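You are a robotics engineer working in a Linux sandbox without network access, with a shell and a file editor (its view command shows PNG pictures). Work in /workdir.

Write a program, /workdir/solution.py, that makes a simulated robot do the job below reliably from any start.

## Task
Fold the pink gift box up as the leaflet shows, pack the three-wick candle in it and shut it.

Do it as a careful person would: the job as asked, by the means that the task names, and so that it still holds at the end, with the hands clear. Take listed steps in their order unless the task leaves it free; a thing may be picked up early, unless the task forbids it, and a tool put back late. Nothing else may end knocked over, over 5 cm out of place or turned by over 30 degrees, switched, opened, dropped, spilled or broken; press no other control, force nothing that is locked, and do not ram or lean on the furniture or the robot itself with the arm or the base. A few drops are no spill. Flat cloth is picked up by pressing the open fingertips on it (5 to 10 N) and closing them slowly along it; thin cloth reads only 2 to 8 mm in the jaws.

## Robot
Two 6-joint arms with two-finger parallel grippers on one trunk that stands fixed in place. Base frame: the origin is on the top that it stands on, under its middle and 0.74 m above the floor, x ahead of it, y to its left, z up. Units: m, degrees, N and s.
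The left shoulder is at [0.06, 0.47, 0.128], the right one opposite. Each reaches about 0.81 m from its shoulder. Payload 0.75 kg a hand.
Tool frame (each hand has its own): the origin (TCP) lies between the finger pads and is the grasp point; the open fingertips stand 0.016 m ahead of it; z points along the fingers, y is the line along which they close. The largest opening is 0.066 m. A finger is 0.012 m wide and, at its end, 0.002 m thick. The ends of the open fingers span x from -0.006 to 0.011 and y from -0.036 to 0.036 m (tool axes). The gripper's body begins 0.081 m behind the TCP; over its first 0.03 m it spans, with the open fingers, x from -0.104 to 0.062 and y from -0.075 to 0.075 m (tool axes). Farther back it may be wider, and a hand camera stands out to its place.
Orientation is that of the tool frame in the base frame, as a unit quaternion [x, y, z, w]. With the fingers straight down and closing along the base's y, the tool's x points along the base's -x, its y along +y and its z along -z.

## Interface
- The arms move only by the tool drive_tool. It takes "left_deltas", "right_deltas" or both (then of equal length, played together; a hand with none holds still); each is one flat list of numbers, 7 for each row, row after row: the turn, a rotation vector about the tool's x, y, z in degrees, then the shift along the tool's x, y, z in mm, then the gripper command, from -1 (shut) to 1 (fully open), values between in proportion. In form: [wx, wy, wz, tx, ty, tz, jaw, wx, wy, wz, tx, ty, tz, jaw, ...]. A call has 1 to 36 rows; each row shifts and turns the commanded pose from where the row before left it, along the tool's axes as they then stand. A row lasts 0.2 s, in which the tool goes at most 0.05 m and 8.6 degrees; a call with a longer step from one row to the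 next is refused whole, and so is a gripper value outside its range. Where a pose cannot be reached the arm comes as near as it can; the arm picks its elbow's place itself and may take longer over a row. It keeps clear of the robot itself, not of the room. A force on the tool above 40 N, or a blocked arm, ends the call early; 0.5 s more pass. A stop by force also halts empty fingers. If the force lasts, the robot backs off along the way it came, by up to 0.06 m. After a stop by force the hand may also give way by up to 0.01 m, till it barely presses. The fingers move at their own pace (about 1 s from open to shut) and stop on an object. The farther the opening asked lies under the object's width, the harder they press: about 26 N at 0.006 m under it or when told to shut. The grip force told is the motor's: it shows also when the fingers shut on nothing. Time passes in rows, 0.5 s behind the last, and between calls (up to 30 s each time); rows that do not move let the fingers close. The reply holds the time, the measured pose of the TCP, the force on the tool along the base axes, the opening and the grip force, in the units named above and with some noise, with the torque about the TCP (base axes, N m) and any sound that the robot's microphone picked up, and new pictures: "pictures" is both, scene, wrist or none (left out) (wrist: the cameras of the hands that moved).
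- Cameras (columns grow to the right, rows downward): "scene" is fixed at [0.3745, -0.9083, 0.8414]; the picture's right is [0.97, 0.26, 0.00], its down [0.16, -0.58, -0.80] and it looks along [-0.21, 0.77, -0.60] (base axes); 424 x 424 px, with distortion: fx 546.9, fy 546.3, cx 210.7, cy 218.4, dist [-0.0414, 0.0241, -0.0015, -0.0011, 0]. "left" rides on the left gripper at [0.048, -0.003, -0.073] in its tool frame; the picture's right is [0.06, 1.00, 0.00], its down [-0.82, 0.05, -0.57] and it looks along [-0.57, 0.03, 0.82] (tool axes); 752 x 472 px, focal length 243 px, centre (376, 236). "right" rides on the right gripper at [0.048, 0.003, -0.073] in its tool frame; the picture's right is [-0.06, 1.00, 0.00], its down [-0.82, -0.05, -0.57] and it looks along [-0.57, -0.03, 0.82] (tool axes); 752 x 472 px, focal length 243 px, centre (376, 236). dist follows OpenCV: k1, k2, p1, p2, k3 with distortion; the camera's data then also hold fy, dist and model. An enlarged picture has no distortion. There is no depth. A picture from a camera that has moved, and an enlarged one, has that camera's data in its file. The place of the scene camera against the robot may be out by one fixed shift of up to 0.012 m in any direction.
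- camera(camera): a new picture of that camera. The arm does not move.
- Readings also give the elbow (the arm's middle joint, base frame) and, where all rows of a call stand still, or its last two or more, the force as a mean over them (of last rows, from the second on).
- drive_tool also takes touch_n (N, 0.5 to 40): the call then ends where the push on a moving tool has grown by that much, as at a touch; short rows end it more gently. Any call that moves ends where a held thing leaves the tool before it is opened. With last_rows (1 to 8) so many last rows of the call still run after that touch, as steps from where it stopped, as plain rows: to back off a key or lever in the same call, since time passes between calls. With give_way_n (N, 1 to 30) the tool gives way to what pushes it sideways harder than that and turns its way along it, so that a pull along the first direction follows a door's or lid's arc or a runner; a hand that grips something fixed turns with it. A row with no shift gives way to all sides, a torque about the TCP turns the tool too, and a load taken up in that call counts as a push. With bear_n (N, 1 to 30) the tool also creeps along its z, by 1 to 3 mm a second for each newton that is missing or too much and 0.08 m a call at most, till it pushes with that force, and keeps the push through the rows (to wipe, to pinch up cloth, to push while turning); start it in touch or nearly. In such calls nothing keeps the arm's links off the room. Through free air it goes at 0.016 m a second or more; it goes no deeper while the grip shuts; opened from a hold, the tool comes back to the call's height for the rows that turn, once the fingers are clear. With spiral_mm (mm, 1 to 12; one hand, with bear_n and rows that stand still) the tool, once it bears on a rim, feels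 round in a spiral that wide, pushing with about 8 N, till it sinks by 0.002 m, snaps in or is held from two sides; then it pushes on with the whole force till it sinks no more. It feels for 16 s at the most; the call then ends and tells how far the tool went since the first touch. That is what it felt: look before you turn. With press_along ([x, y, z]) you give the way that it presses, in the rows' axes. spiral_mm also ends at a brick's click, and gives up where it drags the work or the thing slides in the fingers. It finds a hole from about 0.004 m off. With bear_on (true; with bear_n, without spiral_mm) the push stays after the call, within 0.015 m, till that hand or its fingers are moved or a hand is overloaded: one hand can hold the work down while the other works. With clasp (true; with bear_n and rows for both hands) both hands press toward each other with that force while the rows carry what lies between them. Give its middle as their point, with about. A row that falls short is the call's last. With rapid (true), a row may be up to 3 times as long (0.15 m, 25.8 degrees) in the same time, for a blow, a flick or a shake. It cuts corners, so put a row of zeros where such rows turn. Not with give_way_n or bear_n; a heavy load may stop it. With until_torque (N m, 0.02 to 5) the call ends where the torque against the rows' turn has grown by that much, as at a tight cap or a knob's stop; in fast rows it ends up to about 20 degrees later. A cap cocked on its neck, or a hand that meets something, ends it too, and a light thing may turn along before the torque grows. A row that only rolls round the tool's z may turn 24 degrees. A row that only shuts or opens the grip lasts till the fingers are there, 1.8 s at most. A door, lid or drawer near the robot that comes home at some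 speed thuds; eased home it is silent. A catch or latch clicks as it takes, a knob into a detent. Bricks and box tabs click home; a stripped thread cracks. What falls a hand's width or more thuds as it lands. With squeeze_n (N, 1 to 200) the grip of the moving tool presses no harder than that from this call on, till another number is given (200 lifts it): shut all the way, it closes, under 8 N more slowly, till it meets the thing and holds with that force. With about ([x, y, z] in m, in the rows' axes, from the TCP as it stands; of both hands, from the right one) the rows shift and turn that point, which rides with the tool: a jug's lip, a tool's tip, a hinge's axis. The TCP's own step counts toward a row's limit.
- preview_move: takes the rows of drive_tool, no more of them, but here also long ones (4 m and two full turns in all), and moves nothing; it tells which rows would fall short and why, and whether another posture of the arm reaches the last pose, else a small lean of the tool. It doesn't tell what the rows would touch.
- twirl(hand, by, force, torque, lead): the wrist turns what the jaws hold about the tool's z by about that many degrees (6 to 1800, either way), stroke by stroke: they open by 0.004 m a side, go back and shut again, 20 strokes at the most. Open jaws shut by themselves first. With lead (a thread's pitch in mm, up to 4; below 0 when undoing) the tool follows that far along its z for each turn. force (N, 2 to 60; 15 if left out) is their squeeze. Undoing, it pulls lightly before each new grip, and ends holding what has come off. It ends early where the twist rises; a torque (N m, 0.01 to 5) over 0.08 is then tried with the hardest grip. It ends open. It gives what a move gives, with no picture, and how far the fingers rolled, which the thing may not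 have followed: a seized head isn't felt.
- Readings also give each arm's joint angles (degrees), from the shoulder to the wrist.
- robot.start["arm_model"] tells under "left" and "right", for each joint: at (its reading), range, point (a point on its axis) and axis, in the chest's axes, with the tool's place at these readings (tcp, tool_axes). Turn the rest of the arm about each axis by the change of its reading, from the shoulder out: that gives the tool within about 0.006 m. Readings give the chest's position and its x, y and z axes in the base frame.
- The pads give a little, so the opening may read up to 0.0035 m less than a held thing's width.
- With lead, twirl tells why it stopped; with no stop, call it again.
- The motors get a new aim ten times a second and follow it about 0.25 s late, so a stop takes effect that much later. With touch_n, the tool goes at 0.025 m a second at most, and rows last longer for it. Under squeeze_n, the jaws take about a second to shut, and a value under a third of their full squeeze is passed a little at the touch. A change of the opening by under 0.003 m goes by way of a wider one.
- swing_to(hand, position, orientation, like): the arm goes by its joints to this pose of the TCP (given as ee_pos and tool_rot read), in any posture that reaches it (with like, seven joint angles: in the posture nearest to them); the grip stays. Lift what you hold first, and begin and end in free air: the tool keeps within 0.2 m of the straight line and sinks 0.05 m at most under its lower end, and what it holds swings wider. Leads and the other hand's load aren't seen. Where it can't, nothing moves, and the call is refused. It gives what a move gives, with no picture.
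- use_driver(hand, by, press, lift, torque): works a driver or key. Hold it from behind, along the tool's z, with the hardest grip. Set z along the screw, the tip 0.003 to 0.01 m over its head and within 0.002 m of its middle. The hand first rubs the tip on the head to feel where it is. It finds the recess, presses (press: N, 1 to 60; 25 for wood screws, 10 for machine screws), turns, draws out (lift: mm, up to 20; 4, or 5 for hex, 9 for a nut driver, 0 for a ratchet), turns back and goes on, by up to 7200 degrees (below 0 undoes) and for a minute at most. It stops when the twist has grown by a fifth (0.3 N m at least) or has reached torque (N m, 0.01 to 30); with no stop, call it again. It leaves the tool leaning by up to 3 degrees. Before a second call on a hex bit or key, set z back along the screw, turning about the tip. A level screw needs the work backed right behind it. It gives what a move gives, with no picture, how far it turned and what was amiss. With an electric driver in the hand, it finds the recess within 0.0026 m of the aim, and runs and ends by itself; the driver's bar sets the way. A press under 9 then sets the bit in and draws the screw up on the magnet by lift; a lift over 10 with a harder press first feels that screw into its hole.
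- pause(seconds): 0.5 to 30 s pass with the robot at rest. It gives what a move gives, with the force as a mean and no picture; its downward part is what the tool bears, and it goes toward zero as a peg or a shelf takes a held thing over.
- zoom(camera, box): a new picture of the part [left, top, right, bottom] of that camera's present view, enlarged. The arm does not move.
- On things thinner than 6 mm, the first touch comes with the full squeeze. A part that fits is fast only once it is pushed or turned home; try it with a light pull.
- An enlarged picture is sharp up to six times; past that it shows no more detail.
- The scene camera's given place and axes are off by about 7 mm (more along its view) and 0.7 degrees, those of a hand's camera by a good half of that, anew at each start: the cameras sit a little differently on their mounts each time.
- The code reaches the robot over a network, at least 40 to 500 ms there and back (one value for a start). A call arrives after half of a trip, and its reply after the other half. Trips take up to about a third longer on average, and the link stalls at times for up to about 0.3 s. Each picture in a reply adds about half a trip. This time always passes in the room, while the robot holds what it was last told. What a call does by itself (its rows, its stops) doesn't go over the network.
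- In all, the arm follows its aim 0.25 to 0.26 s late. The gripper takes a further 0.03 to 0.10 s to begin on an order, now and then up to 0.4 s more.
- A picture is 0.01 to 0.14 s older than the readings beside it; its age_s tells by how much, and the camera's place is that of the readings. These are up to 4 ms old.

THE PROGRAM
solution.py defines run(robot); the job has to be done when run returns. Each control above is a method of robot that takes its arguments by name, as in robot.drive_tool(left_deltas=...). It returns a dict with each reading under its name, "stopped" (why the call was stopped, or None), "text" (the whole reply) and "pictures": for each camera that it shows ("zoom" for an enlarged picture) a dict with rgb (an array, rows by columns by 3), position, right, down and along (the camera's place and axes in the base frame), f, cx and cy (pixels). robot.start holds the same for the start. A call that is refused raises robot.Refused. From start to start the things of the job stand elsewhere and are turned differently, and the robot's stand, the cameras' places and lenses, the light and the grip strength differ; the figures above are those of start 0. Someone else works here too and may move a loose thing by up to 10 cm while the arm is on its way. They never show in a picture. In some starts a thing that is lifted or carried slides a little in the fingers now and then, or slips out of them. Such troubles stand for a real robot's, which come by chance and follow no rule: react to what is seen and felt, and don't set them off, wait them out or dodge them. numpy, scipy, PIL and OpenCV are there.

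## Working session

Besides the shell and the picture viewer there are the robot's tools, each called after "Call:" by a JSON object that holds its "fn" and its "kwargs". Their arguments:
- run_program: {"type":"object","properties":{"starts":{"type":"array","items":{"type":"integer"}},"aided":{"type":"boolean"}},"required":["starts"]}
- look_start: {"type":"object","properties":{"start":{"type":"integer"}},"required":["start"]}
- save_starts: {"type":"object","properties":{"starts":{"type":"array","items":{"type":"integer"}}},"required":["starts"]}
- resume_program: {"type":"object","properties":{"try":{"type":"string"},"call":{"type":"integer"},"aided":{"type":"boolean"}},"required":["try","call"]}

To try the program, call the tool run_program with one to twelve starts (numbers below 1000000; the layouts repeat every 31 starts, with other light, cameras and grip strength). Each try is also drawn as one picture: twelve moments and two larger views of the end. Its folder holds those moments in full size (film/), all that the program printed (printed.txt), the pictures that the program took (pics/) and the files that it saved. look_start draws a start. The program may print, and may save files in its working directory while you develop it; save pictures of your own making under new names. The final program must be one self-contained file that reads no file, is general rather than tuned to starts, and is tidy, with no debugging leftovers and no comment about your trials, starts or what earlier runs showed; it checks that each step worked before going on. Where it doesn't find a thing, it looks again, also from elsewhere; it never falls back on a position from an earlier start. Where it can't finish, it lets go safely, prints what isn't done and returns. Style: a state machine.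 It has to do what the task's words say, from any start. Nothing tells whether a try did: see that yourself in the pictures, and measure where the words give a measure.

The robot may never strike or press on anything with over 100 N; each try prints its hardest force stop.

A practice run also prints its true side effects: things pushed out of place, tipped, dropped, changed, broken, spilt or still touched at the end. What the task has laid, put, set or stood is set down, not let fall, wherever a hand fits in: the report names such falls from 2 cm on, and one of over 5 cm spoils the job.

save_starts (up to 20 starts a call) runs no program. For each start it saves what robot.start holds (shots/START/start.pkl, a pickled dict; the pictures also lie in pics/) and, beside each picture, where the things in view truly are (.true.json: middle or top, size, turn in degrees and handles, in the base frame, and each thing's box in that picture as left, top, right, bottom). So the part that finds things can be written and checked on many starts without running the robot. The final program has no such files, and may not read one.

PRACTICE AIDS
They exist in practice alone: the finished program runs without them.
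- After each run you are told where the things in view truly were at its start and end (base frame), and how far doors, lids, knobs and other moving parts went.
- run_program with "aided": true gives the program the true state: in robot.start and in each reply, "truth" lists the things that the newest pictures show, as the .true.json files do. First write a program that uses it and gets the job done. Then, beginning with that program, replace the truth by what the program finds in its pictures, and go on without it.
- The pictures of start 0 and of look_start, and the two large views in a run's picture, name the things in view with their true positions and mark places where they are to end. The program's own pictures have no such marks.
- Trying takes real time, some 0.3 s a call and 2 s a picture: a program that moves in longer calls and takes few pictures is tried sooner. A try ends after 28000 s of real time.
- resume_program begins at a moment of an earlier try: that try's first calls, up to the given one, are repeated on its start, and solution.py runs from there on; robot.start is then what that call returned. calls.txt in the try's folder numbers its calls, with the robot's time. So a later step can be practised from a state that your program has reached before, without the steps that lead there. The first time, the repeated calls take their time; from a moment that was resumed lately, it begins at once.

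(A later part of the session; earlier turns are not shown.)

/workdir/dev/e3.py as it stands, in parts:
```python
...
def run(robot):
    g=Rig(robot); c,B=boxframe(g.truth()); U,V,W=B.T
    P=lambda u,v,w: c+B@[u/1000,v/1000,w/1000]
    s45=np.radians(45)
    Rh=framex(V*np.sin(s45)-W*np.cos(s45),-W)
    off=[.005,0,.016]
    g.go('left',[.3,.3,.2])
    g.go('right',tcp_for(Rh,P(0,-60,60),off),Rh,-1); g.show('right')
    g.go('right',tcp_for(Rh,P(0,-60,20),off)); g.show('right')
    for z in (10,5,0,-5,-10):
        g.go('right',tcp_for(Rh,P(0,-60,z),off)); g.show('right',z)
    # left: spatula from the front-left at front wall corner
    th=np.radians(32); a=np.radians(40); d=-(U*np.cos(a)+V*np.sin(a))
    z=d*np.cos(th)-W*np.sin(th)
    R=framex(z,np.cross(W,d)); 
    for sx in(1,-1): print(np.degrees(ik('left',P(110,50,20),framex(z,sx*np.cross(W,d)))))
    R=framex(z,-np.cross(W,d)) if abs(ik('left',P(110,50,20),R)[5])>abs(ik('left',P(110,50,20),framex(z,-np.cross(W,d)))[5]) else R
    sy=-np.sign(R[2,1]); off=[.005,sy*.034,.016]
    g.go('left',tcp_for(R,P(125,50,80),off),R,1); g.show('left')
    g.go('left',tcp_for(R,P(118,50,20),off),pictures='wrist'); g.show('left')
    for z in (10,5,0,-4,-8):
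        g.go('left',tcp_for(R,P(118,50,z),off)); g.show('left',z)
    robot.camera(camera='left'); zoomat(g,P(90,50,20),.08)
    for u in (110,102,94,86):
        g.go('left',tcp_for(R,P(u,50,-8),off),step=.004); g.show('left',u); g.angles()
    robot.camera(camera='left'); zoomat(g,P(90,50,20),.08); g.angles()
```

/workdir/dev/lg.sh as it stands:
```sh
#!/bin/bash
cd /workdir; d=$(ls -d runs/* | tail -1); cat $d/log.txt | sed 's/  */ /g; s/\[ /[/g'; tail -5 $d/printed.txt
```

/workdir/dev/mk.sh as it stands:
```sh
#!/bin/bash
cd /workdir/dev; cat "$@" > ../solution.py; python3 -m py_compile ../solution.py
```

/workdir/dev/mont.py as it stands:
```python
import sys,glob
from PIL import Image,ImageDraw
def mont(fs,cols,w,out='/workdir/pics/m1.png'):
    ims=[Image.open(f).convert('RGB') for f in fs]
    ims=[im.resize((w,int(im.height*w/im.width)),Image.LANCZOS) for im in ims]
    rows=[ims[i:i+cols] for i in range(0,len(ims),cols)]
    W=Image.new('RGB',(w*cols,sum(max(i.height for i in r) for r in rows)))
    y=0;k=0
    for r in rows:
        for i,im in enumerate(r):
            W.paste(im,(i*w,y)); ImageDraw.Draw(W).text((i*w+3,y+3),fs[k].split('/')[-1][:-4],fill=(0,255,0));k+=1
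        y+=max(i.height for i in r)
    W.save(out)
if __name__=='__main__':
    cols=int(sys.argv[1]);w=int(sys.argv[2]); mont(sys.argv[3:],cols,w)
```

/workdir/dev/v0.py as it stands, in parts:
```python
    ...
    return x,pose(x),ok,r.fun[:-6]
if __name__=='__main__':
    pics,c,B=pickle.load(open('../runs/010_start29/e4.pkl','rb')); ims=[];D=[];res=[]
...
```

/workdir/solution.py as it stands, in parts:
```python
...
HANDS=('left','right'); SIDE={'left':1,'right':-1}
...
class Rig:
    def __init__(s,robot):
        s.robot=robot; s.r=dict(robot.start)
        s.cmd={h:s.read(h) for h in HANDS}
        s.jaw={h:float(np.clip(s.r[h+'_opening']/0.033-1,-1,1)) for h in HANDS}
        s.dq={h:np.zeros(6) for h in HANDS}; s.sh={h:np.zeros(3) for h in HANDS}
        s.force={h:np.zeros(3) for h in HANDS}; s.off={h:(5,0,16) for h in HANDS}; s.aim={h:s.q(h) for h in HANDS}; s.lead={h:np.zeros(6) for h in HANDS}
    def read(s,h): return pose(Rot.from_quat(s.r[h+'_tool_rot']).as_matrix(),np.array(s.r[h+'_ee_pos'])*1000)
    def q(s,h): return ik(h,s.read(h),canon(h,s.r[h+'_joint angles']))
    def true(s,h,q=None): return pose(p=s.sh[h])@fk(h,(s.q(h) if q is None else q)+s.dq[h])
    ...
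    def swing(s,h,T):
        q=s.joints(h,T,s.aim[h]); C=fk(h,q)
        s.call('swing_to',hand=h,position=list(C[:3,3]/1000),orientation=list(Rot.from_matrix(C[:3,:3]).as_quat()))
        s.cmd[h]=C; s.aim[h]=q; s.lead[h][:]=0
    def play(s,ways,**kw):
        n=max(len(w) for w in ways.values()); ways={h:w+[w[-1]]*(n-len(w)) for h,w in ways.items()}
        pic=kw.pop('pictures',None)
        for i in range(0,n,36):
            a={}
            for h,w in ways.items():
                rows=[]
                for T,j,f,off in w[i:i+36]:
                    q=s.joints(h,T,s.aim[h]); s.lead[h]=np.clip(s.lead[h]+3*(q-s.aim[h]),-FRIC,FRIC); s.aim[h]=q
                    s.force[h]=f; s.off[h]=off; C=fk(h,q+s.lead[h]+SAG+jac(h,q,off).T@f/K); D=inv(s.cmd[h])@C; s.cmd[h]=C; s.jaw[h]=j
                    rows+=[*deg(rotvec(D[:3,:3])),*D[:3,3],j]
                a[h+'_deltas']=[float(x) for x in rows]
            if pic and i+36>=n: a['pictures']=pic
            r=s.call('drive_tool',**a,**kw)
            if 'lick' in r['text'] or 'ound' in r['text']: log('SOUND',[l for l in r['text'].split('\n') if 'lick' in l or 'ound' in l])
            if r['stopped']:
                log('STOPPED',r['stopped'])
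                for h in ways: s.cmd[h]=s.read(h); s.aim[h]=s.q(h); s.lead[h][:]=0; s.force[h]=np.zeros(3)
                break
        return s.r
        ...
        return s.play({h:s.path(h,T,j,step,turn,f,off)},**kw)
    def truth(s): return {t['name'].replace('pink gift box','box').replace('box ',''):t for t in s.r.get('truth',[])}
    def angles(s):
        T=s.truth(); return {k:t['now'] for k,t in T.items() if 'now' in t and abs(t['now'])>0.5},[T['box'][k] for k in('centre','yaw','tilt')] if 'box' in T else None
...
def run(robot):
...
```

View /workdir/pics/m1.png

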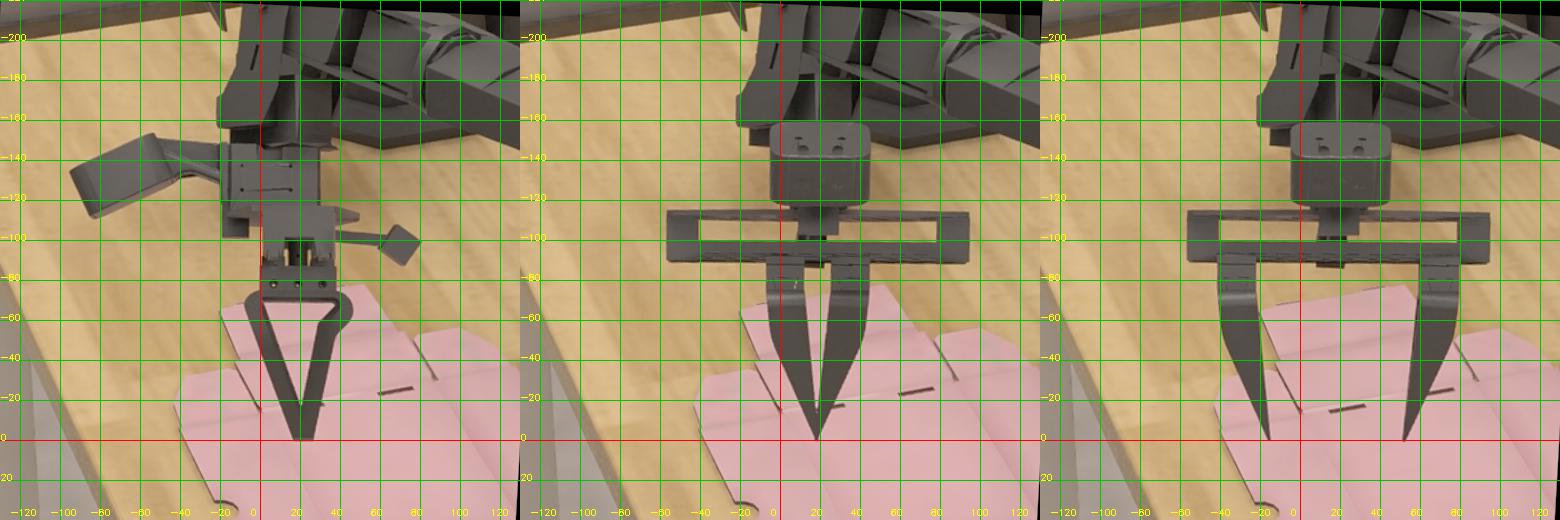

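```bash
cd /workdir/dev
cat > geo.py <<'E'
# name: parent, a point of the hinge, the way the flat panel points from it, outline of the flat panel
def _panels():
    notch=[(106,11),(101,9.5),(97.5,6),(96,0),(97.5,-6),(101,-9.5),(106,-11)]
    tuck=[(-211.7,73.3),(-236,73.3),(-244,71.5),(-251.5,66.5),(-256,60),(-258,52)]
    P={'base':(None,(0,0),(1,0),[(54,88.3),(-54,88.3),(-54,-88.3),(54,-88.3)]),
       'front':('base',(54,0),(1,0),[(54,-85.3),(106,-85.3),*notch[::-1],(106,85.3),(54,85.3)]),
       'back':('base',(-54,0),(-1,0),[(-54,85.3),(-107,85.3),(-107,-85.3),(-54,-85.3)]),
       'lid':('back',(-107,0),(-1,0),[(-107,77),(-211.7,77),(-211.7,-77),(-107,-77)]),
       'tuck':('lid',(-211.7,0),(-1,0),tuck+[(u,-v) for u,v in tuck[::-1]])}
    ear=[(56.5,85),(103.8,85),(102.3,109),(88.3,134),(60,134),(56.5,130.5)]
    for s,n in((1,'L'),(-1,'R')):
        side={'fear':('front',85,ear),'bear':('back',85,[(-u,v) for u,v in ear[::-1]]),
              'wing':('lid',77,[(-109.5,77),(-110.5,85),(-114,92),(-120,99),(-128,106),(-140,114),(-153,121.3),(-189,121.3),(-204.5,77)]),
              'outer':('base',88.3,[(55,88.3),(55,141.3),(-55,141.3),(-55,88.3)]),
              'top':('outer'+n,141.3,[(50.5,141.3),(50.5,148.1),(-50.5,148.1),(-50.5,141.3)]),
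              'inner':('top'+n,148.1,[(50.5,148.1),(48,198),(-48,198),(-50.5,148.1)])}
        for k,(parent,v0,line) in side.items(): P[k+n]=(parent,(0,v0*s),(0,s),[(u,v*s) for u,v in line[::s]])
    return P
PANELS=_panels(); HINGES=list(PANELS)[1:]
def folded(angles):
    T={'base':np.eye(4)}
    for k in HINGES:
        parent,h,d,_=PANELS[k]; h=np.array([*h,1.5]); R=rv(np.array([d[1],-d[0],0])*rad(angles.get(k,0)))
        T[k]=T[parent]@pose(R,h-R@h)
    return T
E
cat > mot.py <<'E'
import numpy as np, cv2, pickle
from scipy.spatial.transform import Rotation as Rot
from scipy.optimize import least_squares
from scipy.ndimage import map_coordinates
np.set_printoptions(precision=1,suppress=True,linewidth=170)
L,R='left','right'; HANDS=(L,R); SIDE={L:1,R:-1}; OTHER={L:R,R:L}; TAG={L:'L',R:'R'}
rad,deg=np.radians,np.degrees
def sin(a): return np.sin(rad(a))
def cos(a): return np.cos(rad(a))
_log=None
def log(*a):
    global _log
    if _log is None: _log=open('log.txt','w')
    print(*a,file=_log,flush=True)
def unit(v):
    v=np.asarray(v,float); return v/np.linalg.norm(v)
def rv(v): return cv2.Rodrigues(np.asarray(v,float))[0]
def rotvec(M): return Rot.from_matrix(M).as_rotvec()
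def Rx(a): return rv([a,0,0])
def Ry(a): return rv([0,a,0])
def Rz(a): return rv([0,0,a])
def pose(M=np.eye(3),p=(0,0,0)):
    T=np.eye(4);T[:3,:3]=M;T[:3,3]=p;return T
def inv(T): return pose(T[:3,:3].T,-T[:3,:3].T@T[:3,3])
def app(T,P): return np.asarray(P,float)@T[:3,:3].T+T[:3,3]
def framex(z,x):
    z=unit(z); x=np.asarray(x,float); x=unit(x-z*(x@z)); return np.column_stack([x,np.cross(z,x),z])
TOOL=np.array([[0,0,1.],[0,1,0],[-1,0,0]]); TIP=np.array([4.5,0,16])
SH={h:np.array([60,470.*SIDE[h],128]) for h in HANDS}
def fk(h,q,full=False):
    M=Rz(q[0])@Ry(q[1]); e=SH[h]+M@[60,0,300]; M=M@Ry(q[2]-np.pi/2); w=e+M@[300,0,0]
    M=M@Rx(q[3])@Ry(q[4])@Rx(q[5]); T=pose(M@TOOL,w+M@[200,0,0])
    return (T,e,w) if full else T
def canon(h,a):
    s=-SIDE[h]; return rad([s*a[0],a[1],a[3],s*a[4],a[5],s*a[6]])
LO=rad([-175,-104,2,-175,-105,-175]);HI=rad([175,70,178,175,126,175])
def ik(h,T,near=None):
    M=T[:3,:3]; w=T[:3,3]-200*M[:,2]-SH[h]; hd=np.arctan2(w[1],w[0]); r=np.hypot(w[0],w[1]); U=np.hypot(60,300); a0=np.arctan2(60,300); d=min(np.hypot(r,w[2]),U+299.9)
    sh=np.arctan2(r,w[2])-np.arccos((U*U+d*d-9e4)/(2*U*d))-a0
    el=np.pi-np.arccos((U*U+9e4-d*d)/(2*U*300))+a0
    M=(Rz(hd)@Ry(sh+el-np.pi/2)).T@M@TOOL.T; out=[]
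    for s in(1,-1):
        out.append(np.array([hd,sh,el,np.arctan2(s*M[1,0],-s*M[2,0]),s*np.arccos(np.clip(M[0,0],-1,1)),np.arctan2(s*M[0,1],s*M[0,2])]))
    return out[0] if near is None else min(out,key=lambda q:abs(q-near).sum())
FRIC=rad([.15,.65,.45,.15,.28,.2]); SAG=rad([0,-.6,-.3,0,0,0]); K=np.array([43,265,227,10.4,37,10.4])
def jac(h,q):
    p=app(fk(h,q),TIP); return np.array([(app(fk(h,q+1e-4*d),TIP)-p)*10 for d in np.eye(6)]).T
def lean(u,v,cam=180):
    "wrist leans by u degrees to the front and v degrees outward; the hand's camera faces azimuth cam"
    return framex([-np.tan(rad(u)),-np.tan(rad(v)),-1],[cos(cam),sin(cam),0])
MIRROR=np.diag([1.,-1,1])
class Aim:
    def __init__(s,p,M,gap,f=(0,0,0)): s.p=np.array(p,float); s.M=M; s.gap=gap; s.f=np.array(f,float)
    def T(s): return pose(s.M,s.p-s.M@TIP)
    def but(s,**kw): return Aim(**{**vars(s),**kw})
    def by(s,*d): return s.but(p=s.p+d)
    def toward(s,o,t): return Aim(s.p+(o.p-s.p)*t,s.M@rv(rotvec(s.M.T@o.M)*t),s.gap+(o.gap-s.gap)*t,s.f+(o.f-s.f)*t)
    def mirrored(s,h): return s if h==L else Aim(MIRROR@s.p,MIRROR@s.M@MIRROR,s.gap,MIRROR@s.f)
    def into(s,F): return Aim(app(F,s.p),F[:3,:3]@s.M,s.gap,F[:3,:3]@s.f)
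NAMES={'front wall':'front','back wall':'back','lid':'lid','tuck flap':'tuck'}
for a,b in(('right','L'),('left','R')):
    for c,d in(('front ear','fear'),('back ear','bear'),('lid wing','wing'),('outer wall','outer'),('wall top','top'),('inner wall','inner')): NAMES[a+' '+c]=d+b
class Rig:
    def __init__(s,robot):
        s.robot=robot; s.r=dict(robot.start); s.F=np.eye(4); s.ang={}; s.n=0
        s.dq={h:np.zeros(6) for h in HANDS}; s.sh={h:np.zeros(3) for h in HANDS}
        s.cmd={}; s.aim={}; s.qaim={}; s.lead={}
    def sync(s,h):
        T=s.true(h); s.cmd[h]=s.read(h); s.qaim[h]=s.q(h); s.lead[h]=np.zeros(6)
        s.aim[h]=Aim(app(T,TIP),T[:3,:3],s.aim[h].gap if h in s.aim else min(66,s.r[h+'_opening']*1000))
    def read(s,h): return pose(Rot.from_quat(s.r[h+'_tool_rot']).as_matrix(),np.array(s.r[h+'_ee_pos'])*1000)
    def q(s,h): return ik(h,s.read(h),canon(h,s.r[h+'_joint angles']))
    def true(s,h): return pose(p=s.sh[h])@fk(h,s.q(h)+s.dq[h])
    def joints(s,h,a): return ik(h,pose(p=-s.sh[h])@a.T(),s.qaim[h]+s.dq[h])-s.dq[h]
    def call(s,name,**kw):
        r=getattr(s.robot,name)(**kw); s.r={**s.r,'stopped':None,**r}; s.n+=1
        for t in r.get('truth',[]):
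            k=t['name'].replace('pink gift box ','')
            if k in NAMES: s.ang[NAMES[k]]=t['now']
            elif k=='pink gift box': s.box=t
            elif 'candle' in k: s.candle=t
        return r
    def swing(s,h,a):
        q=s.joints(h,a); C=fk(h,q)
        s.call('swing_to',hand=h,position=list(C[:3,3]/1000),orientation=list(Rot.from_matrix(C[:3,:3]).as_quat()))
        s.cmd[h]=C; s.qaim[h]=q; s.lead[h][:]=0; s.aim[h]=a.but(gap=s.aim[h].gap)
    def play(s,ways,**kw):
        n=max(len(w) for w in ways.values()); ways={h:w+[w[-1]]*(n-len(w)) for h,w in ways.items()}
        pic=kw.pop('pictures',None)
        for i in range(0,n,36):
            args={}
            for h,w in ways.items():
                rows=[]
                for a in w[i:i+36]:
                    q=s.joints(h,a); s.lead[h]=np.clip(s.lead[h]+3*(q-s.qaim[h]),-FRIC,FRIC); s.qaim[h]=q; s.aim[h]=a
                    C=fk(h,q+s.lead[h]+SAG+jac(h,q).T@a.f/K); D=inv(s.cmd[h])@C; s.cmd[h]=C
                    rows+=[*deg(rotvec(D[:3,:3])),*D[:3,3],np.clip(a.gap/33-1,-1,1)]
                args[h+'_deltas']=[float(x) for x in rows]
            if pic and i+36>=n: args['pictures']=pic
            r=s.call('drive_tool',**args,**kw)
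            if 'lick' in r['text'] or 'ound' in r['text']: log('SOUND',[l for l in r['text'].split('\n') if 'lick' in l or 'ound' in l])
            if r['stopped']:
                log('STOPPED',r['stopped'][:90])
                for h in ways: s.sync(h)
                return False
        return True
    def path(s,h,aims,step=25,turn=6):
        A=s.aim[h]; out=[]
        for B in aims:
            B=B.mirrored(h).into(s.F)
            n=int(np.ceil(max(1,np.linalg.norm(B.f-A.f)/2,np.linalg.norm(B.p-A.p)/step,abs(B.gap-A.gap)/max(step/2,5),deg(np.linalg.norm(rotvec(A.M.T@B.M)))/turn)))
            out+=[A.toward(B,k/n) for k in range(1,n+1)]; A=B
        return out
    def go(s,h,*aims,step=25,turn=6,**kw): return s.play({h:s.path(h,aims,step,turn)},**kw)
    def both(s,left,right,step=25,turn=6,**kw): return s.play({L:s.path(L,left,step,turn),R:s.path(R,right,step,turn)},**kw)
    def now(s,h): return s.aim[h].into(inv(s.F)).mirrored(h)
    def tip(s,h): return app(inv(s.F)@s.true(h),TIP)*[1,SIDE[h],1]
    def frame(s):
        b=s.box; s.F=pose(Rz(rad(b['yaw']-90)),[b['centre'][0]*1000,b['centre'][1]*1000,0])
    def show(s,h,tag='',only=None):
        p=s.tip(h); b=s.box; d=app(inv(s.F),np.array(b['centre'])*1000)
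        log(f"#{s.n} {tag} {h[0]}",p.round(0).astype(int),'e',p-s.now(h).p,f"g{s.r[h+'_opening']*1000:.0f}",' '.join(f'{k}{v:.0f}' for k,v in s.ang.items() if abs(v)>.9 and(only is None or any(o in k for o in only.split()))),
            f"|{d[0]:.0f},{d[1]:.0f},{d[2]:.0f} y{b['yaw']-90-deg(np.arctan2(s.F[1,0],s.F[0,0])):.0f} t{b['tilt']}")
    def zoomat(g,P,half):
        if not hasattr(g,'scene'): g.scene=g.robot.start['pictures'].get('scene') or g.call('camera',camera='scene')['pictures']['scene']
        pic=g.scene; d=app(g.F,P)/1000-pic['position']; z=d@pic['along']; u=pic['cx']+pic['f']*(d@pic['right'])/z; v=pic['cy']+pic['f']*(d@pic['down'])/z
        h=min(half/1000*pic['f']/z,211);u=np.clip(u,h,423-h);v=np.clip(v,h,423-h)
        return g.call('zoom',camera='scene',box=[int(u-h),int(v-h),int(u+h),int(v+h)])['pictures']['zoom']
    def expect(s,**ang):
        if hasattr(s.robot,'expect'): s.robot.expect(s,ang)
E
cat > c29.py <<'E'
CAL29=[([0.0221934,0.01799,-0.0202644,-0.0236154,0.0730581,0.0086813],[7.465,0.997,1.294]),([-0.00007,-0.004422,0.004529,-0.00003,-0.004572,-0.015071],[-1.74,1.378,-1.357])]
HOME=Aim((230,220,150),lean(0,15),66)
def setup(robot):
    g=Rig(robot)
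    for h,(a,b) in zip(HANDS,CAL29): g.dq[h]=np.array(a); g.sh[h]=np.array(b); g.sync(h)
    for h in HANDS: g.swing(h,HOME.mirrored(h))
    g.call('camera',camera='scene'); g.frame()
    return g
E
cat > dry.py <<'E'
"""dry run of solution.py: python3 dry.py [call numbers to draw]"""
import sys,os,itertools
os.chdir('/tmp'); exec(open('/workdir/solution.py').read())
from scipy.spatial import ConvexHull
def bx(x,y,z): return np.array(list(itertools.product(x,y,z)),float)
def pieces(g):
    P={'rail':bx((-17,20),(-75,75),(-73,-100)),'cam':bx((20,62),(-12,12),(-71,-92)),'motor':bx((-38,28),(-30,30),(-100,-132)),
       'd405':np.array([(x,y,z) for y in(-25,25) for x,z in((-102,-95),(-113,-118),(-72,-138),(-38,-132),(-38,-114),(-58,-114))],float),'wrist':bx((-40,20),(-32,32),(-132,-220))}
    for s in(1,-1): P['f+' if s>0 else 'f-']=np.vstack([bx(x,(s*(g/2+a),s*(g/2+b)),(z,)) for x,a,b,z in(((-1,10),0,1.5,16),((-19,20),5,24,-36),((-25,28),7,26,-52),((-18,20),7,26,-73))])
    return P
_c={}
def model(g):
    g=round(g)
    if g not in _c:
        o={}
        for k,V in pieces(g).items():
            H=ConvexHull(V); E={tuple(sorted((t[i],t[i-1]))) for t in H.simplices for i in range(3)}
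            S=np.vstack([np.linspace(V[a],V[b],int(np.linalg.norm(V[a]-V[b])/8)+2) for a,b in E]); o[k]=(V,H.equations,S,H.simplices)
        _c[g]=o
    return _c[g]
def fill(line):
    c=np.array(line,'f4'); lo=c.min(0); hi=c.max(0); G=[p for p in itertools.product(np.arange(lo[0],hi[0],5),np.arange(lo[1],hi[1],5)) if cv2.pointPolygonTest(c,(float(p[0]),float(p[1])),False)>0]
    E=np.vstack([np.linspace(a,b,int(np.linalg.norm(a-b)/3)+2) for a,b in zip(c,np.roll(c,1,0))]); Q=np.vstack([E]+([G] if G else [])); return np.c_[Q,np.full(len(Q),1.5)]
PTS={k:fill(v[3]) for k,v in PANELS.items()}
def dist(eq,P): return (P@eq[:,:3].T+eq[:,3]).max(1).min()
def draw(st,F,ang,views=((0,20),(90,10),(0,90)),c=(0,0,70),sc=.95,n=480):
    tris=[]
    for k,T in folded(ang).items(): tris.append((app(T,np.c_[PANELS[k][3],np.full(len(PANELS[k][3]),1.5)]),(230,150,170)))
    for h,(T,g) in st.items():
        for k,(V,eq,S,sx) in model(g).items():
            W=app(inv(F)@T,V); tris+=[(W[t],(90,140,220) if h==L else (110,200,110)) for t in sx]
    out=[]
    for az,el in views:
        d=np.array([cos(az)*cos(el),sin(az)*cos(el),sin(el)]); r=np.array([-sin(az),cos(az),0]); up=np.cross(d,r); im=np.full((n,n,3),255,'u1'); zb=np.full((n,n),-1e9); Y,X=np.mgrid[:n,:n]
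        for W,col in tris:
            Q=np.c_[(W-c)@r*sc+n/2,n/2-(W-c)@up*sc,W@d]; m=np.zeros((n,n),'u1'); cv2.fillPoly(m,[Q[:,:2].round().astype('i4')],1); m=m>0
            if not m.any(): continue
            a=np.linalg.lstsq(np.c_[Q[:,:2],np.ones(len(Q))],Q[:,2],rcond=None)[0]; z=np.clip(a[0]*X[m]+a[1]*Y[m]+a[2],Q[:,2].min(),Q[:,2].max()); N=np.linalg.svd(W-W.mean(0))[2][2]
            ok=z>zb[m]; ys,xs=Y[m][ok],X[m][ok]; zb[ys,xs]=z[ok]; im[ys,xs]=np.array(col)*(.5+.5*abs(N@unit(d+up*.7+r*.4)))
        out.append(im)
    return np.hstack(out)
class Fake:
    class Refused(Exception): pass
    def __init__(s):
        s.start=pickle.load(open('/workdir/shots/29/start.pkl','rb')); s.ang={}; s.n=0; s.ims=[]; s.g=None; s.t=0
        s.q={h:canon(h,s.start[h+'_joint angles']) for h in HANDS}; s.gap={h:66 for h in HANDS}
    def expect(s,g,ang): s.ang.update(ang)
    def reply(s):
        s.n+=1; r={'text':'','stopped':None,'t':s.t,'pictures':{'scene':s.start['pictures']['scene'],'zoom':None},'truth':[{'name':'pink gift box','centre':BOX,'yaw':90,'tilt':0},{'name':'three-wick candle','centre':[.108,.269,.017],'yaw':28}]}
        for h in HANDS:
            q=s.q[h]; T=fk(h,q); a=deg(q); k=-SIDE[h]
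            r.update({h+'_ee_pos':T[:3,3]/1000,h+'_tool_rot':Rot.from_matrix(T[:3,:3]).as_quat(),h+'_joint angles':[k*a[0],a[1],0,a[2],k*a[3],a[4],k*a[5]],h+'_opening':s.gap[h]/1000})
        return r
    def swing_to(s,hand,position,orientation): s.q[hand]=ik(hand,pose(Rot.from_quat(orientation).as_matrix(),np.array(position)*1000),s.q[hand]); return s.reply()
    def camera(s,**k): return s.reply()
    zoom=pause=camera
    def drive_tool(s,**k):
        for h in HANDS:
            D=np.reshape(k.get(h+'_deltas',[]),(-1,7))
            if len(D) and(np.linalg.norm(D[:,:3],axis=1).max()>8.6 or np.linalg.norm(D[:,3:6],axis=1).max()>50): print('ROW TOO LONG',s.n+1)
        s.t+=.2*max(len(k.get(h+'_deltas',[]))/7 for h in HANDS)+.9
        return s.reply()
BOX=[.222,-.014,.002]
fake=Fake(); _play=Rig.play
def play(g,ways,**kw):
    n=max(len(w) for w in ways.values()); bad={}; qa=dict(g.qaim); n0=fake.n
    def note(k,v,lim):
        if v<lim: bad[k]=min(v,bad.get(k,1e9))
    for i in range(n):
        A={h:ways[h][min(i,len(ways[h])-1)] if h in ways else g.aim[h] for h in HANDS}; T={h:A[h].T() for h in HANDS}; Mo={h:model(A[h].gap) for h in HANDS}
        for h in ways:
            q=ik(h,T[h],qa[h]); note(h[0]+':jump',-deg(abs(q-qa[h]).max()),-14); qa[h]=q
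            for j in range(6): note(f'{h[0]}:lim{j}',deg(min(q[j]-LO[j],HI[j]-q[j])),8)
            note(h[0]+':elbow',-deg(q[2]),-143); note(h[0]+':straight',deg(q[2]),40); note(h[0]+':sing',abs(deg(q[4])),12)
            for k,(V,eq,S,_) in Mo[h].items():
                if k[0]!='f': note(f'{h[0]}:{k}/table',app(T[h],V)[:,2].min(),12)
        D=inv(T[L])@T[R]
        if np.linalg.norm(D[:3,3])<330:
            for a,(_,eq,_,_) in Mo[L].items():
                for b,(_,_,S,_) in Mo[R].items(): note(f'L{a}/R{b}',dist(eq,app(D,S)),15)
        if i==n-1:
            B=folded(fake.ang)
            for h in HANDS:
                for p,Q in PTS.items():
                    Q=app(inv(T[h])@g.F@B[p],Q)
                    for k,(V,eq,S,_) in Mo[h].items():
                        if k[0]=='f': note(f'{h[0]}:shank/{p}',dist(eq,np.vstack([Q[Q[:,2]<4],[999,0,0]]))-1.5,1)
                        else: note(f'{h[0]}:{k}/{p}',dist(eq,Q)-1.5,8)
    r=_play(g,ways,**kw)
    for h in ways: fake.q[h]=g.qaim[h]; fake.gap[h]=g.aim[h].gap
    g.r.update(fake.reply()); fake.n-=1
    if bad: print(f'#{fake.n} line {sys._getframe(2).f_lineno} {sys._getframe(2).f_code.co_name}',' '.join(f'{k}={v:.0f}' for k,v in bad.items()))
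    if any(n0<int(a)<=fake.n for a in sys.argv[1:]): fake.ims.append(draw({h:(T[h],A[h].gap) for h in HANDS},g.F,fake.ang))
    return r
Rig.play=play
if __name__=='__main__':
    run(fake); print('calls',fake.n,'time',round(fake.t))
    if fake.ims: cv2.imwrite('/workdir/pics/m1.png',np.vstack(fake.ims)[...,::-1])
E
```

```text
(no output)
```

```bash
cd /workdir/dev; cat > e8.py <<'E'
def hold(g,h,u,v,M=lean(0,40,90),gap=66,N=9):
    a=Aim((u,v,6.5),M,gap); g.go(h,a.by(0,0,50)); g.go(h,a,a.but(f=(0,0,-N)),step=12)
def run(robot):
    g=setup(robot)
    hold(g,R,0,20); g.show(R,'hold')
    M=lean(-24,8,90)
    g.go(L,Aim((-109,99,40),M,0)); g.go(L,Aim((-109,99,6),M,0),step=10,pictures='wrist'); g.show(L,'above')
    g.go(L,Aim((-109,99,0),M,0,(0,0,-2)),step=2); g.show(L,'down')
    g.go(L,Aim((-104,99,1),M,0,(4,0,0)),step=2); g.show(L,'push')
    arc=lambda a,F=4:Aim((-54-50*cos(a),99-a/10,1+50*sin(a)),M,0,(F*cos(a),0,-F*sin(a)))
    for a in(10,25,40,55):
        g.go(L,arc(a-7),arc(a),step=2,pictures='scene'); g.expect(back=a); g.show(L,a)
    g.zoomat((-90,60,40),130)
    g.go(L,arc(55,0),arc(55,0).by(-8,40,20),pictures='scene'); g.show(L,'free')
    g.zoomat((-90,60,40),130)
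E
./mk.sh mot.py geo.py c29.py e8.py; python3 dry.py 8 12
```

```text
#13 line 175 run l:rail/lid=5 l:rail/wingL=4
#15 line 177 run l:d405/tuck=2 l:shank/wingL=-8
calls 16 time 27
```

View /workdir/pics/m1.png

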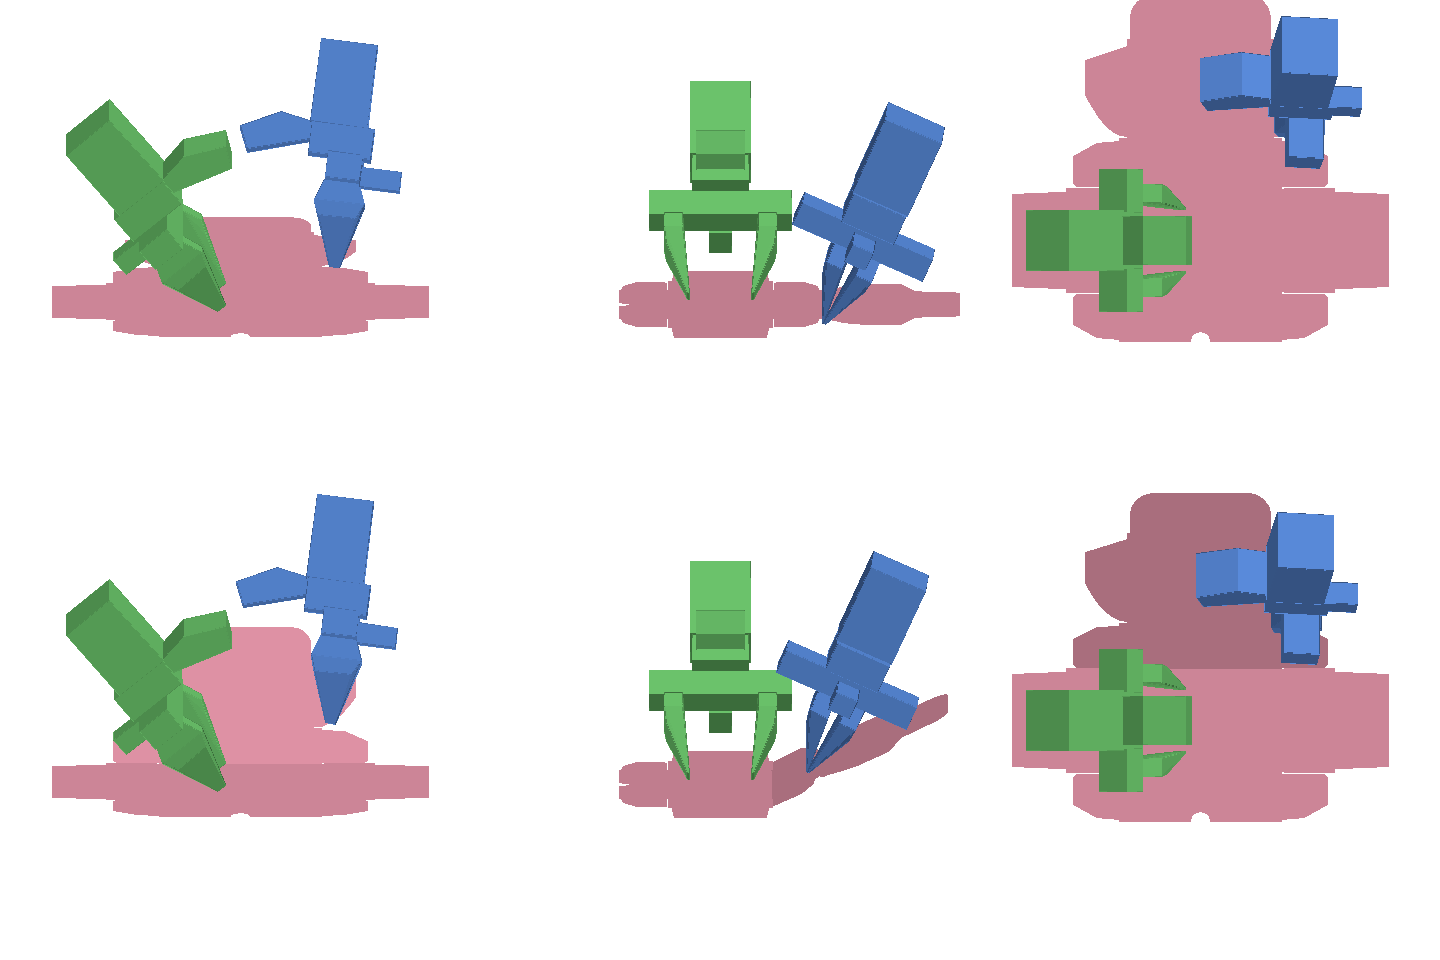

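```bash
cd /workdir/dev; sed -i 's/M=lean(-24,8,90)/M=lean(-22,35,90)/; s/g.go(L,arc(55,0),arc(55,0).by(-8,40,20)/g.go(L,arc(55,0),arc(55,0).by(-15,60,20)/' e8.py; ./mk.sh mot.py geo.py c29.py e8.py; python3 dry.py
```

```text
#15 line 177 run l:elbow=-145
calls 16 time 28
```

Call:
{"fn": "run_program", "kwargs": {"starts": [29], "aided": true}}

```text
start 29: the program crashed; ended at 22 s after 10 calls; force stops 0; side effects: gift mailer is still touched; picture: runs/017_start29/film.png
truly, at the start (base frame, m): pink gift box middle [0.222, -0.014, 0.002], turned 89.0 degrees; three-wick candle middle [0.108, 0.269, 0.017], turned 28.0 degrees; pink gift box inside top [0.218, -0.014, 0.003], turned 89.0 degrees; pink gift box left front ear middle [0.3, -0.123, 0.002], turned to -0.0 degrees (shut 90.0, open 0.0); pink gift box front wall middle [0.302, -0.014, 0.002], turned to 0.0 degrees (shut 90.0, open 0.0); pink gift box left outer wall middle [0.22, -0.129, 0.002], turned to -0.0 degrees (shut 90.0, open 0.0); pink gift box left wall top middle [0.22, -0.158, 0.002], turned to 0.0 degrees (shut 90.0, open 0.0); pink gift box right front ear middle [0.302, 0.094, 0.002], turned to -0.0 degrees (shut 90.0, open 0.0); pink gift box left inner wall middle [0.22, -0.188, 0.002], turned to 0.0 degrees (shut 90.0, open 0.0); pink gift box left back ear middle [0.141, -0.121, 0.002], turned to 0.0 degrees (shut 90.0, open 0.0); pink gift box right outer wall middle [0.223, 0.101, 0.002], turned to -0.0 degrees (shut 90.0, open 0.0); pink gift box back wall middle [0.141, -0.013, 0.002], turned to -0.0 degrees (shut 90.0, open 0.0); pink gift box right inner wall middle [0.223, 0.161, 0.002], turned to 0.0 degrees (shut 90.0, open 0.0); pink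 gift box right wall top middle [0.223, 0.131, 0.002], turned to 0.0 degrees (shut 90.0, open 0.0); pink gift box right back ear middle [0.143, 0.096, 0.002], turned to 0.0 degrees (shut 90.0, open 0.0); pink gift box left lid wing middle [0.06, -0.108, 0.002], turned to 0.0 degrees (shut 90.0, open 0.0)
truly, at the end (base frame, m): pink gift box middle [0.227, -0.018, 0.002], turned 85.0 degrees; three-wick candle middle [0.108, 0.269, 0.017], turned 28.0 degrees; pink gift box inside top [0.223, -0.017, 0.003], turned 85.0 degrees; pink gift box right back ear middle [0.157, 0.097, 0.002], turned to 1.2 degrees (shut 90.0, open 0.0); pink gift box right lid wing middle [0.075, 0.091, 0.002], turned to 0.1 degrees (shut 90.0, open 0.0); pink gift box back wall middle [0.147, -0.011, 0.002], turned to 0.0 degrees (shut 90.0, open 0.0); pink gift box front wall middle [0.307, -0.024, 0.002], turned to 0.1 degrees (shut 90.0, open 0.0); pink gift box left outer wall middle [0.217, -0.132, 0.002], turned to 0.1 degrees (shut 90.0, open 0.0); pink gift box right outer wall middle [0.237, 0.097, 0.002], turned to 0.2 degrees (shut 90.0, open 0.0); pink gift box right wall top middle [0.239, 0.127, 0.002], turned to -0.0 degrees (shut 90.0, open 0.0); pink gift box left back ear middle [0.139, -0.119, 0.002], turned to 0.2 degrees (shut 90.0, open 0.0); pink gift box left front ear middle [0.297, -0.132, 0.002], turned to 0.0 degrees (shut 90.0, open 0.0); pink gift box left wall top middle [0.215, -0.162, 0.002], turned to 0.0 degrees (shut 90.0, open 0.0); pink gift box lid middle [0.068, -0.004, 0.002], turned to 0.0 degrees (shut 90.0, open 0.0); pink gift box right inner wall middle [0.242, 0.156, 0.002], turned to -0.0 degrees (shut 90.0, open 0.0); pink gift box left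 inner wall middle [0.212, -0.191, 0.002], turned to -0.0 degrees (shut 90.0, open 0.0)
truly, parts that move: pink gift box left front ear turns from 90 (shut) to 0 (open) degrees: -0 at the start, -0 to -0 on the way, 0 at the end; pink gift box front wall turns from 90 (shut) to 0 (open) degrees: 0 at the start, 0 to 0.1 on the way, 0.1 at the end; pink gift box left outer wall turns from 90 (shut) to 0 (open) degrees: -0 at the start, -0 to 0.1 on the way, 0.1 at the end; pink gift box left wall top turns from 90 (shut) to 0 (open) degrees: 0 at the start, 0 to 0 on the way, 0 at the end; pink gift box right front ear turns from 90 (shut) to 0 (open) degrees: -0 at the start, -0 to -0 on the way, -0 at the end; pink gift box left inner wall turns from 90 (shut) to 0 (open) degrees: 0 at the start, 0 to 0 on the way, -0 at the end; pink gift box left back ear turns from 90 (shut) to 0 (open) degrees: 0 at the start, 0 to 0.2 on the way, 0.2 at the end; pink gift box right outer wall turns from 90 (shut) to 0 (open) degrees: -0 at the start, -0 to 0.2 on the way, 0.2 at the end
Traceback (most recent call last):
  File "solution.py", line 175, in run
    g.go(L,arc(a-7),arc(a),step=2,pictures='scene'); g.expect(back=a); g.show(L,a)
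                                                     ~~~~~~~~^^^^^^^^
  File "solution.py", line 130, in expect
    if hasattr(s.robot,'expect'): s.robot.expect(s,ang)
                                  ~~~~~~~~~~~~~~^^^^^^^
TypeError: Robot.__getattr__.<locals>.call() takes 0 positional arguments but 2 were given
```

```bash
cd /workdir; dev/lg.sh; d=$(ls -d runs/* | tail -1); python3 dev/mont.py 3 450 $d/pics/*zoom.png $d/pics/008_left.png
```

```text
#5 hold r [-1 22 4] e [-1.1 2.2 -2.3] g66 |-0,0,2 y0 t0
#7 above l [-109 98 6] e [-0.4 -0.8 -0.2] g0 |-0,0,2 y0 t0
#8 down l [-111 98 2] e [-1.6 -0.9 2. ] g0 |-0,0,2 y0 t0
#9 push l [-100 101 2] e [4.3 2.4 1.3] g0 |2,-2,1 y-1 t0
                                                     ~~~~~~~~^^^^^^^^
  File "solution.py", line 130, in expect
    if hasattr(s.robot,'expect'): s.robot.expect(s,ang)
                                  ~~~~~~~~~~~~~~^^^^^^^
TypeError: Robot.__getattr__.<locals>.call() takes 0 positional arguments but 2 were givenTraceback (most recent call last):
  File "/workdir/dev/mont.py", line 15, in <module>
    cols=int(sys.argv[1]);w=int(sys.argv[2]); mont(sys.argv[3:],cols,w)
                                              ~~~~^^^^^^^^^^^^^^^^^^^^^
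  File "/workdir/dev/mont.py", line 4, in mont
    ims=[Image.open(f).convert('RGB') for f in fs]
         ~~~~~~~~~~^^^
    fp = builtins.open(filename, "rb")
FileNotFoundError: [Errno 2] No such file or directory: 'runs/017_start29/pics/*zoom.png'
```

View /workdir/pics/m1.png

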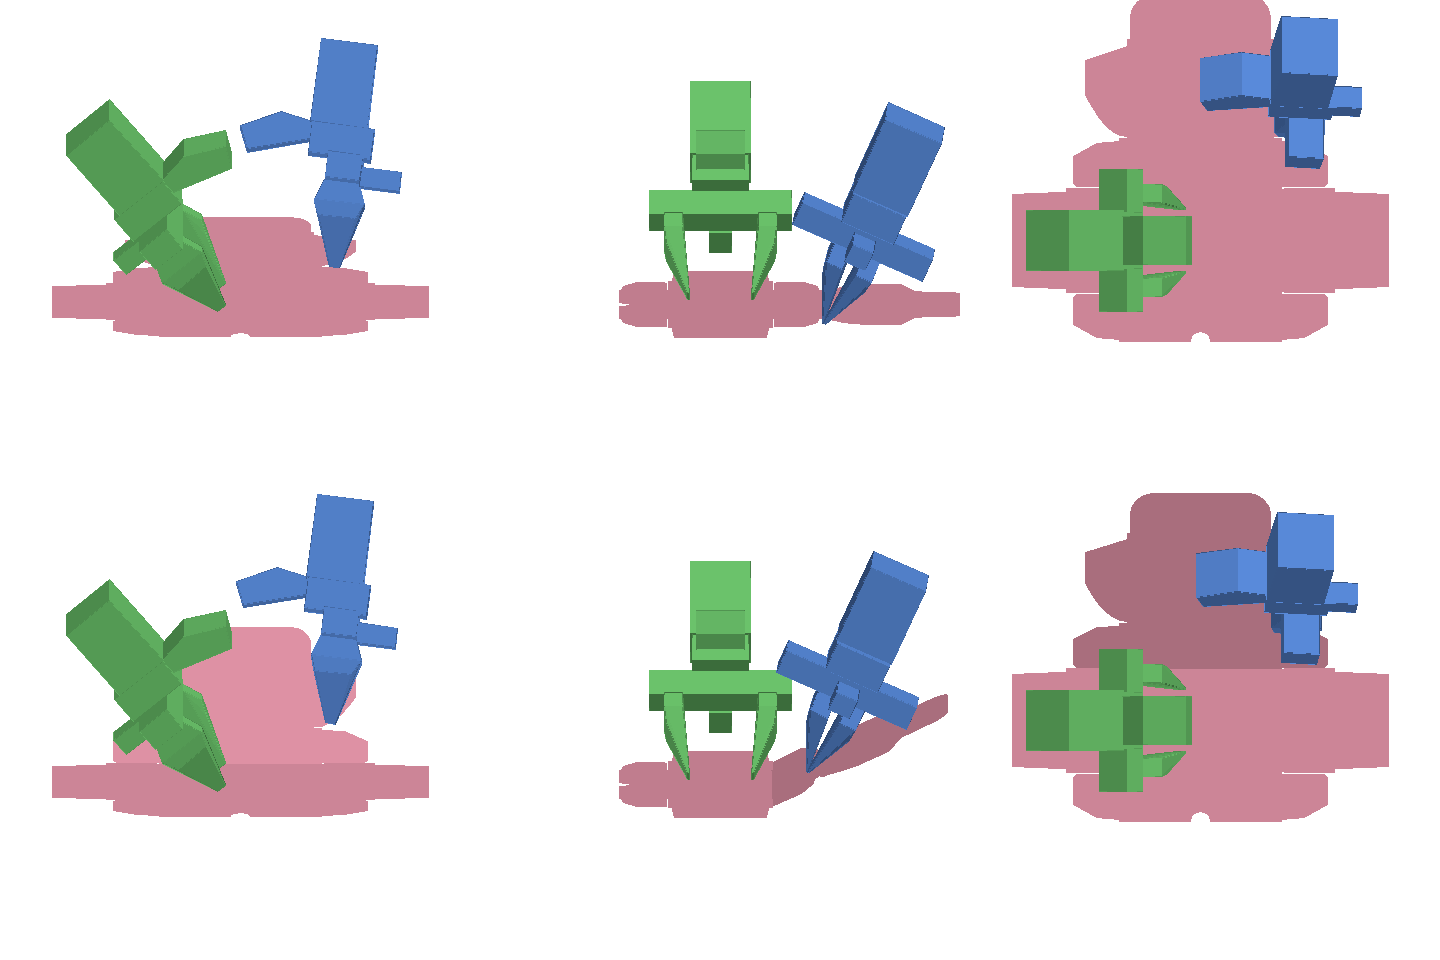

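```bash
cd /workdir/dev; sed -i "s/if hasattr(s.robot,'expect'): s.robot.expect(s,ang)/if 'Fake' in type(s.robot).__name__: s.robot.expect(s,ang)/" mot.py
cat >> c29.py <<'E'
def hold(g,h,u,v,M=lean(0,40,90),gap=66,N=9):
    a=Aim((u,v,6.5),M,gap); g.go(h,a.by(0,0,50)); g.go(h,a,a.but(f=(0,0,-N)),step=12)
def finger(p,M,gap,d,f=(0,0,0)):
    "aim at which the fingertip on the side d has its lowest corner at p"
    s=np.sign(M[:,1]@d); return Aim(np.array(p,float)-M[:,1]*s*gap/2+M[:,0]*5.5*np.sign(M[2,0])*(abs(M[2,0])>.05),M,gap,f)
E
cat > e8.py <<'E'
def run(robot):
    g=setup(robot)
    hold(g,R,-15,0,N=14); g.show(R,'hold')
    for name,M,gap in(('outer',lean(24,10,90),0),('tip',lean(40,10,90),0),('pad',lean(12,10,90),66),('pad25',lean(30,10,90),66),('narrow',lean(12,10,180),0)):
        g.frame(); P=lambda u,w,f=(0,0,0):finger((u,35,w),M,gap,(1,0,0),f)
        g.go(L,P(111,40)); g.go(L,P(111,5),P(111,0,(0,0,-2)),step=8); g.show(L,name); z=g.tip(L)[2]-g.now(L).p[2]
        g.go(L,P(107,z,(-3,0,0)),step=2); g.show(L,'push')
        for w in(4,8):
            g.go(L,P(107,z+w,(-3,0,0)),step=1,pictures='scene'); g.show(L,w)
        g.go(L,P(112,z+8),P(115,40))
E
./mk.sh mot.py geo.py c29.py e8.py; python3 dry.py
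```

```text
#12 line 174 run l:straight=27 l:lim1=7
#13 line 174 run l:lim1=5 l:straight=28
#14 line 175 run l:lim1=6 l:straight=33
#15 line 177 run l:lim1=6 l:straight=34
#16 line 177 run l:lim1=7 l:straight=34
#17 line 178 run l:lim1=4 l:straight=23
#18 line 174 run l:straight=38
calls 35 time 63
```

Call:
{"fn": "run_program", "kwargs": {"starts": [29], "aided": true}}

```text
start 29: the program ran to its end; ended at 67 s after 35 calls; force stops 0; side effects: gift mailer is still touched; picture: runs/018_start29/film.png
truly, at the start (base frame, m): pink gift box middle [0.222, -0.014, 0.002], turned 89.0 degrees; three-wick candle middle [0.108, 0.269, 0.017], turned 28.0 degrees; pink gift box inside top [0.218, -0.014, 0.003], turned 89.0 degrees; pink gift box left front ear middle [0.3, -0.123, 0.002], turned to -0.0 degrees (shut 90.0, open 0.0); pink gift box front wall middle [0.302, -0.014, 0.002], turned to 0.0 degrees (shut 90.0, open 0.0); pink gift box left outer wall middle [0.22, -0.129, 0.002], turned to -0.0 degrees (shut 90.0, open 0.0); pink gift box left wall top middle [0.22, -0.158, 0.002], turned to 0.0 degrees (shut 90.0, open 0.0); pink gift box right front ear middle [0.302, 0.094, 0.002], turned to -0.0 degrees (shut 90.0, open 0.0); pink gift box left inner wall middle [0.22, -0.188, 0.002], turned to 0.0 degrees (shut 90.0, open 0.0); pink gift box left back ear middle [0.141, -0.121, 0.002], turned to 0.0 degrees (shut 90.0, open 0.0); pink gift box right outer wall middle [0.223, 0.101, 0.002], turned to -0.0 degrees (shut 90.0, open 0.0); pink gift box back wall middle [0.141, -0.013, 0.002], turned to -0.0 degrees (shut 90.0, open 0.0); pink gift box right inner wall middle [0.223, 0.161, 0.002], turned to 0.0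 degrees (shut 90.0, open 0.0); pink gift box right wall top middle [0.223, 0.131, 0.002], turned to 0.0 degrees (shut 90.0, open 0.0); pink gift box right back ear middle [0.143, 0.096, 0.002], turned to 0.0 degrees (shut 90.0, open 0.0); pink gift box left lid wing middle [0.06, -0.108, 0.002], turned to 0.0 degrees (shut 90.0, open 0.0)
truly, at the end (base frame, m): pink gift box middle [0.215, -0.013, 0.002], turned 92.0 degrees; three-wick candle middle [0.108, 0.269, 0.017], turned 28.0 degrees; pink gift box inside top [0.211, -0.013, 0.003], turned 92.0 degrees; pink gift box front wall middle [0.295, -0.01, 0.002], turned to -0.0 degrees (shut 90.0, open 0.0); pink gift box back wall middle [0.134, -0.016, 0.002], turned to 0.1 degrees (shut 90.0, open 0.0); pink gift box right front ear middle [0.29, 0.098, 0.002], turned to 0.0 degrees (shut 90.0, open 0.0); pink gift box left outer wall middle [0.219, -0.128, 0.002], turned to 0.0 degrees (shut 90.0, open 0.0); pink gift box left back ear middle [0.14, -0.125, 0.002], turned to 0.0 degrees (shut 90.0, open 0.0); pink gift box right outer wall middle [0.21, 0.102, 0.002], turned to 0.4 degrees (shut 90.0, open 0.0); pink gift box right back ear middle [0.131, 0.092, 0.002], turned to 0.0 degrees (shut 90.0, open 0.0); pink gift box left wall top middle [0.221, -0.158, 0.002], turned to -0.0 degrees (shut 90.0, open 0.0); pink gift box left front ear middle [0.298, -0.118, 0.002], turned to 0.0 degrees (shut 90.0, open 0.0); pink gift box lid middle [0.055, -0.019, 0.002], turned to -0.0 degrees (shut 90.0, open 0.0); pink gift box right wall top middle [0.209, 0.132, 0.002], turned to -0.0 degrees (shut 90.0, open 0.0); pink gift box left inner wall middle [0.222, -0.187, 0.002], turned to -0.0 degrees (shut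 90.0, open 0.0); pink gift box left lid wing middle [0.058, -0.116, 0.002], turned to -0.0 degrees (shut 90.0, open 0.0)
truly, parts that move: pink gift box left front ear turns from 90 (shut) to 0 (open) degrees: -0 at the start, -0 to -0 on the way, 0 at the end; pink gift box front wall turns from 90 (shut) to 0 (open) degrees: 0 at the start, -0.1 to 3.4 on the way, -0 at the end; pink gift box left outer wall turns from 90 (shut) to 0 (open) degrees: -0 at the start, -0 to -0 on the way, 0 at the end; pink gift box left wall top turns from 90 (shut) to 0 (open) degrees: 0 at the start, 0 to 0 on the way, -0 at the end; pink gift box right front ear turns from 90 (shut) to 0 (open) degrees: -0 at the start, -0 to -0 on the way, 0 at the end; pink gift box left inner wall turns from 90 (shut) to 0 (open) degrees: 0 at the start, 0 to 0 on the way, -0 at the end; pink gift box left back ear turns from 90 (shut) to 0 (open) degrees: 0 at the start, 0 to 0 on the way, 0 at the end; pink gift box right outer wall turns from 90 (shut) to 0 (open) degrees: -0 at the start, -0 to 0.5 on the way, 0.4 at the end
```

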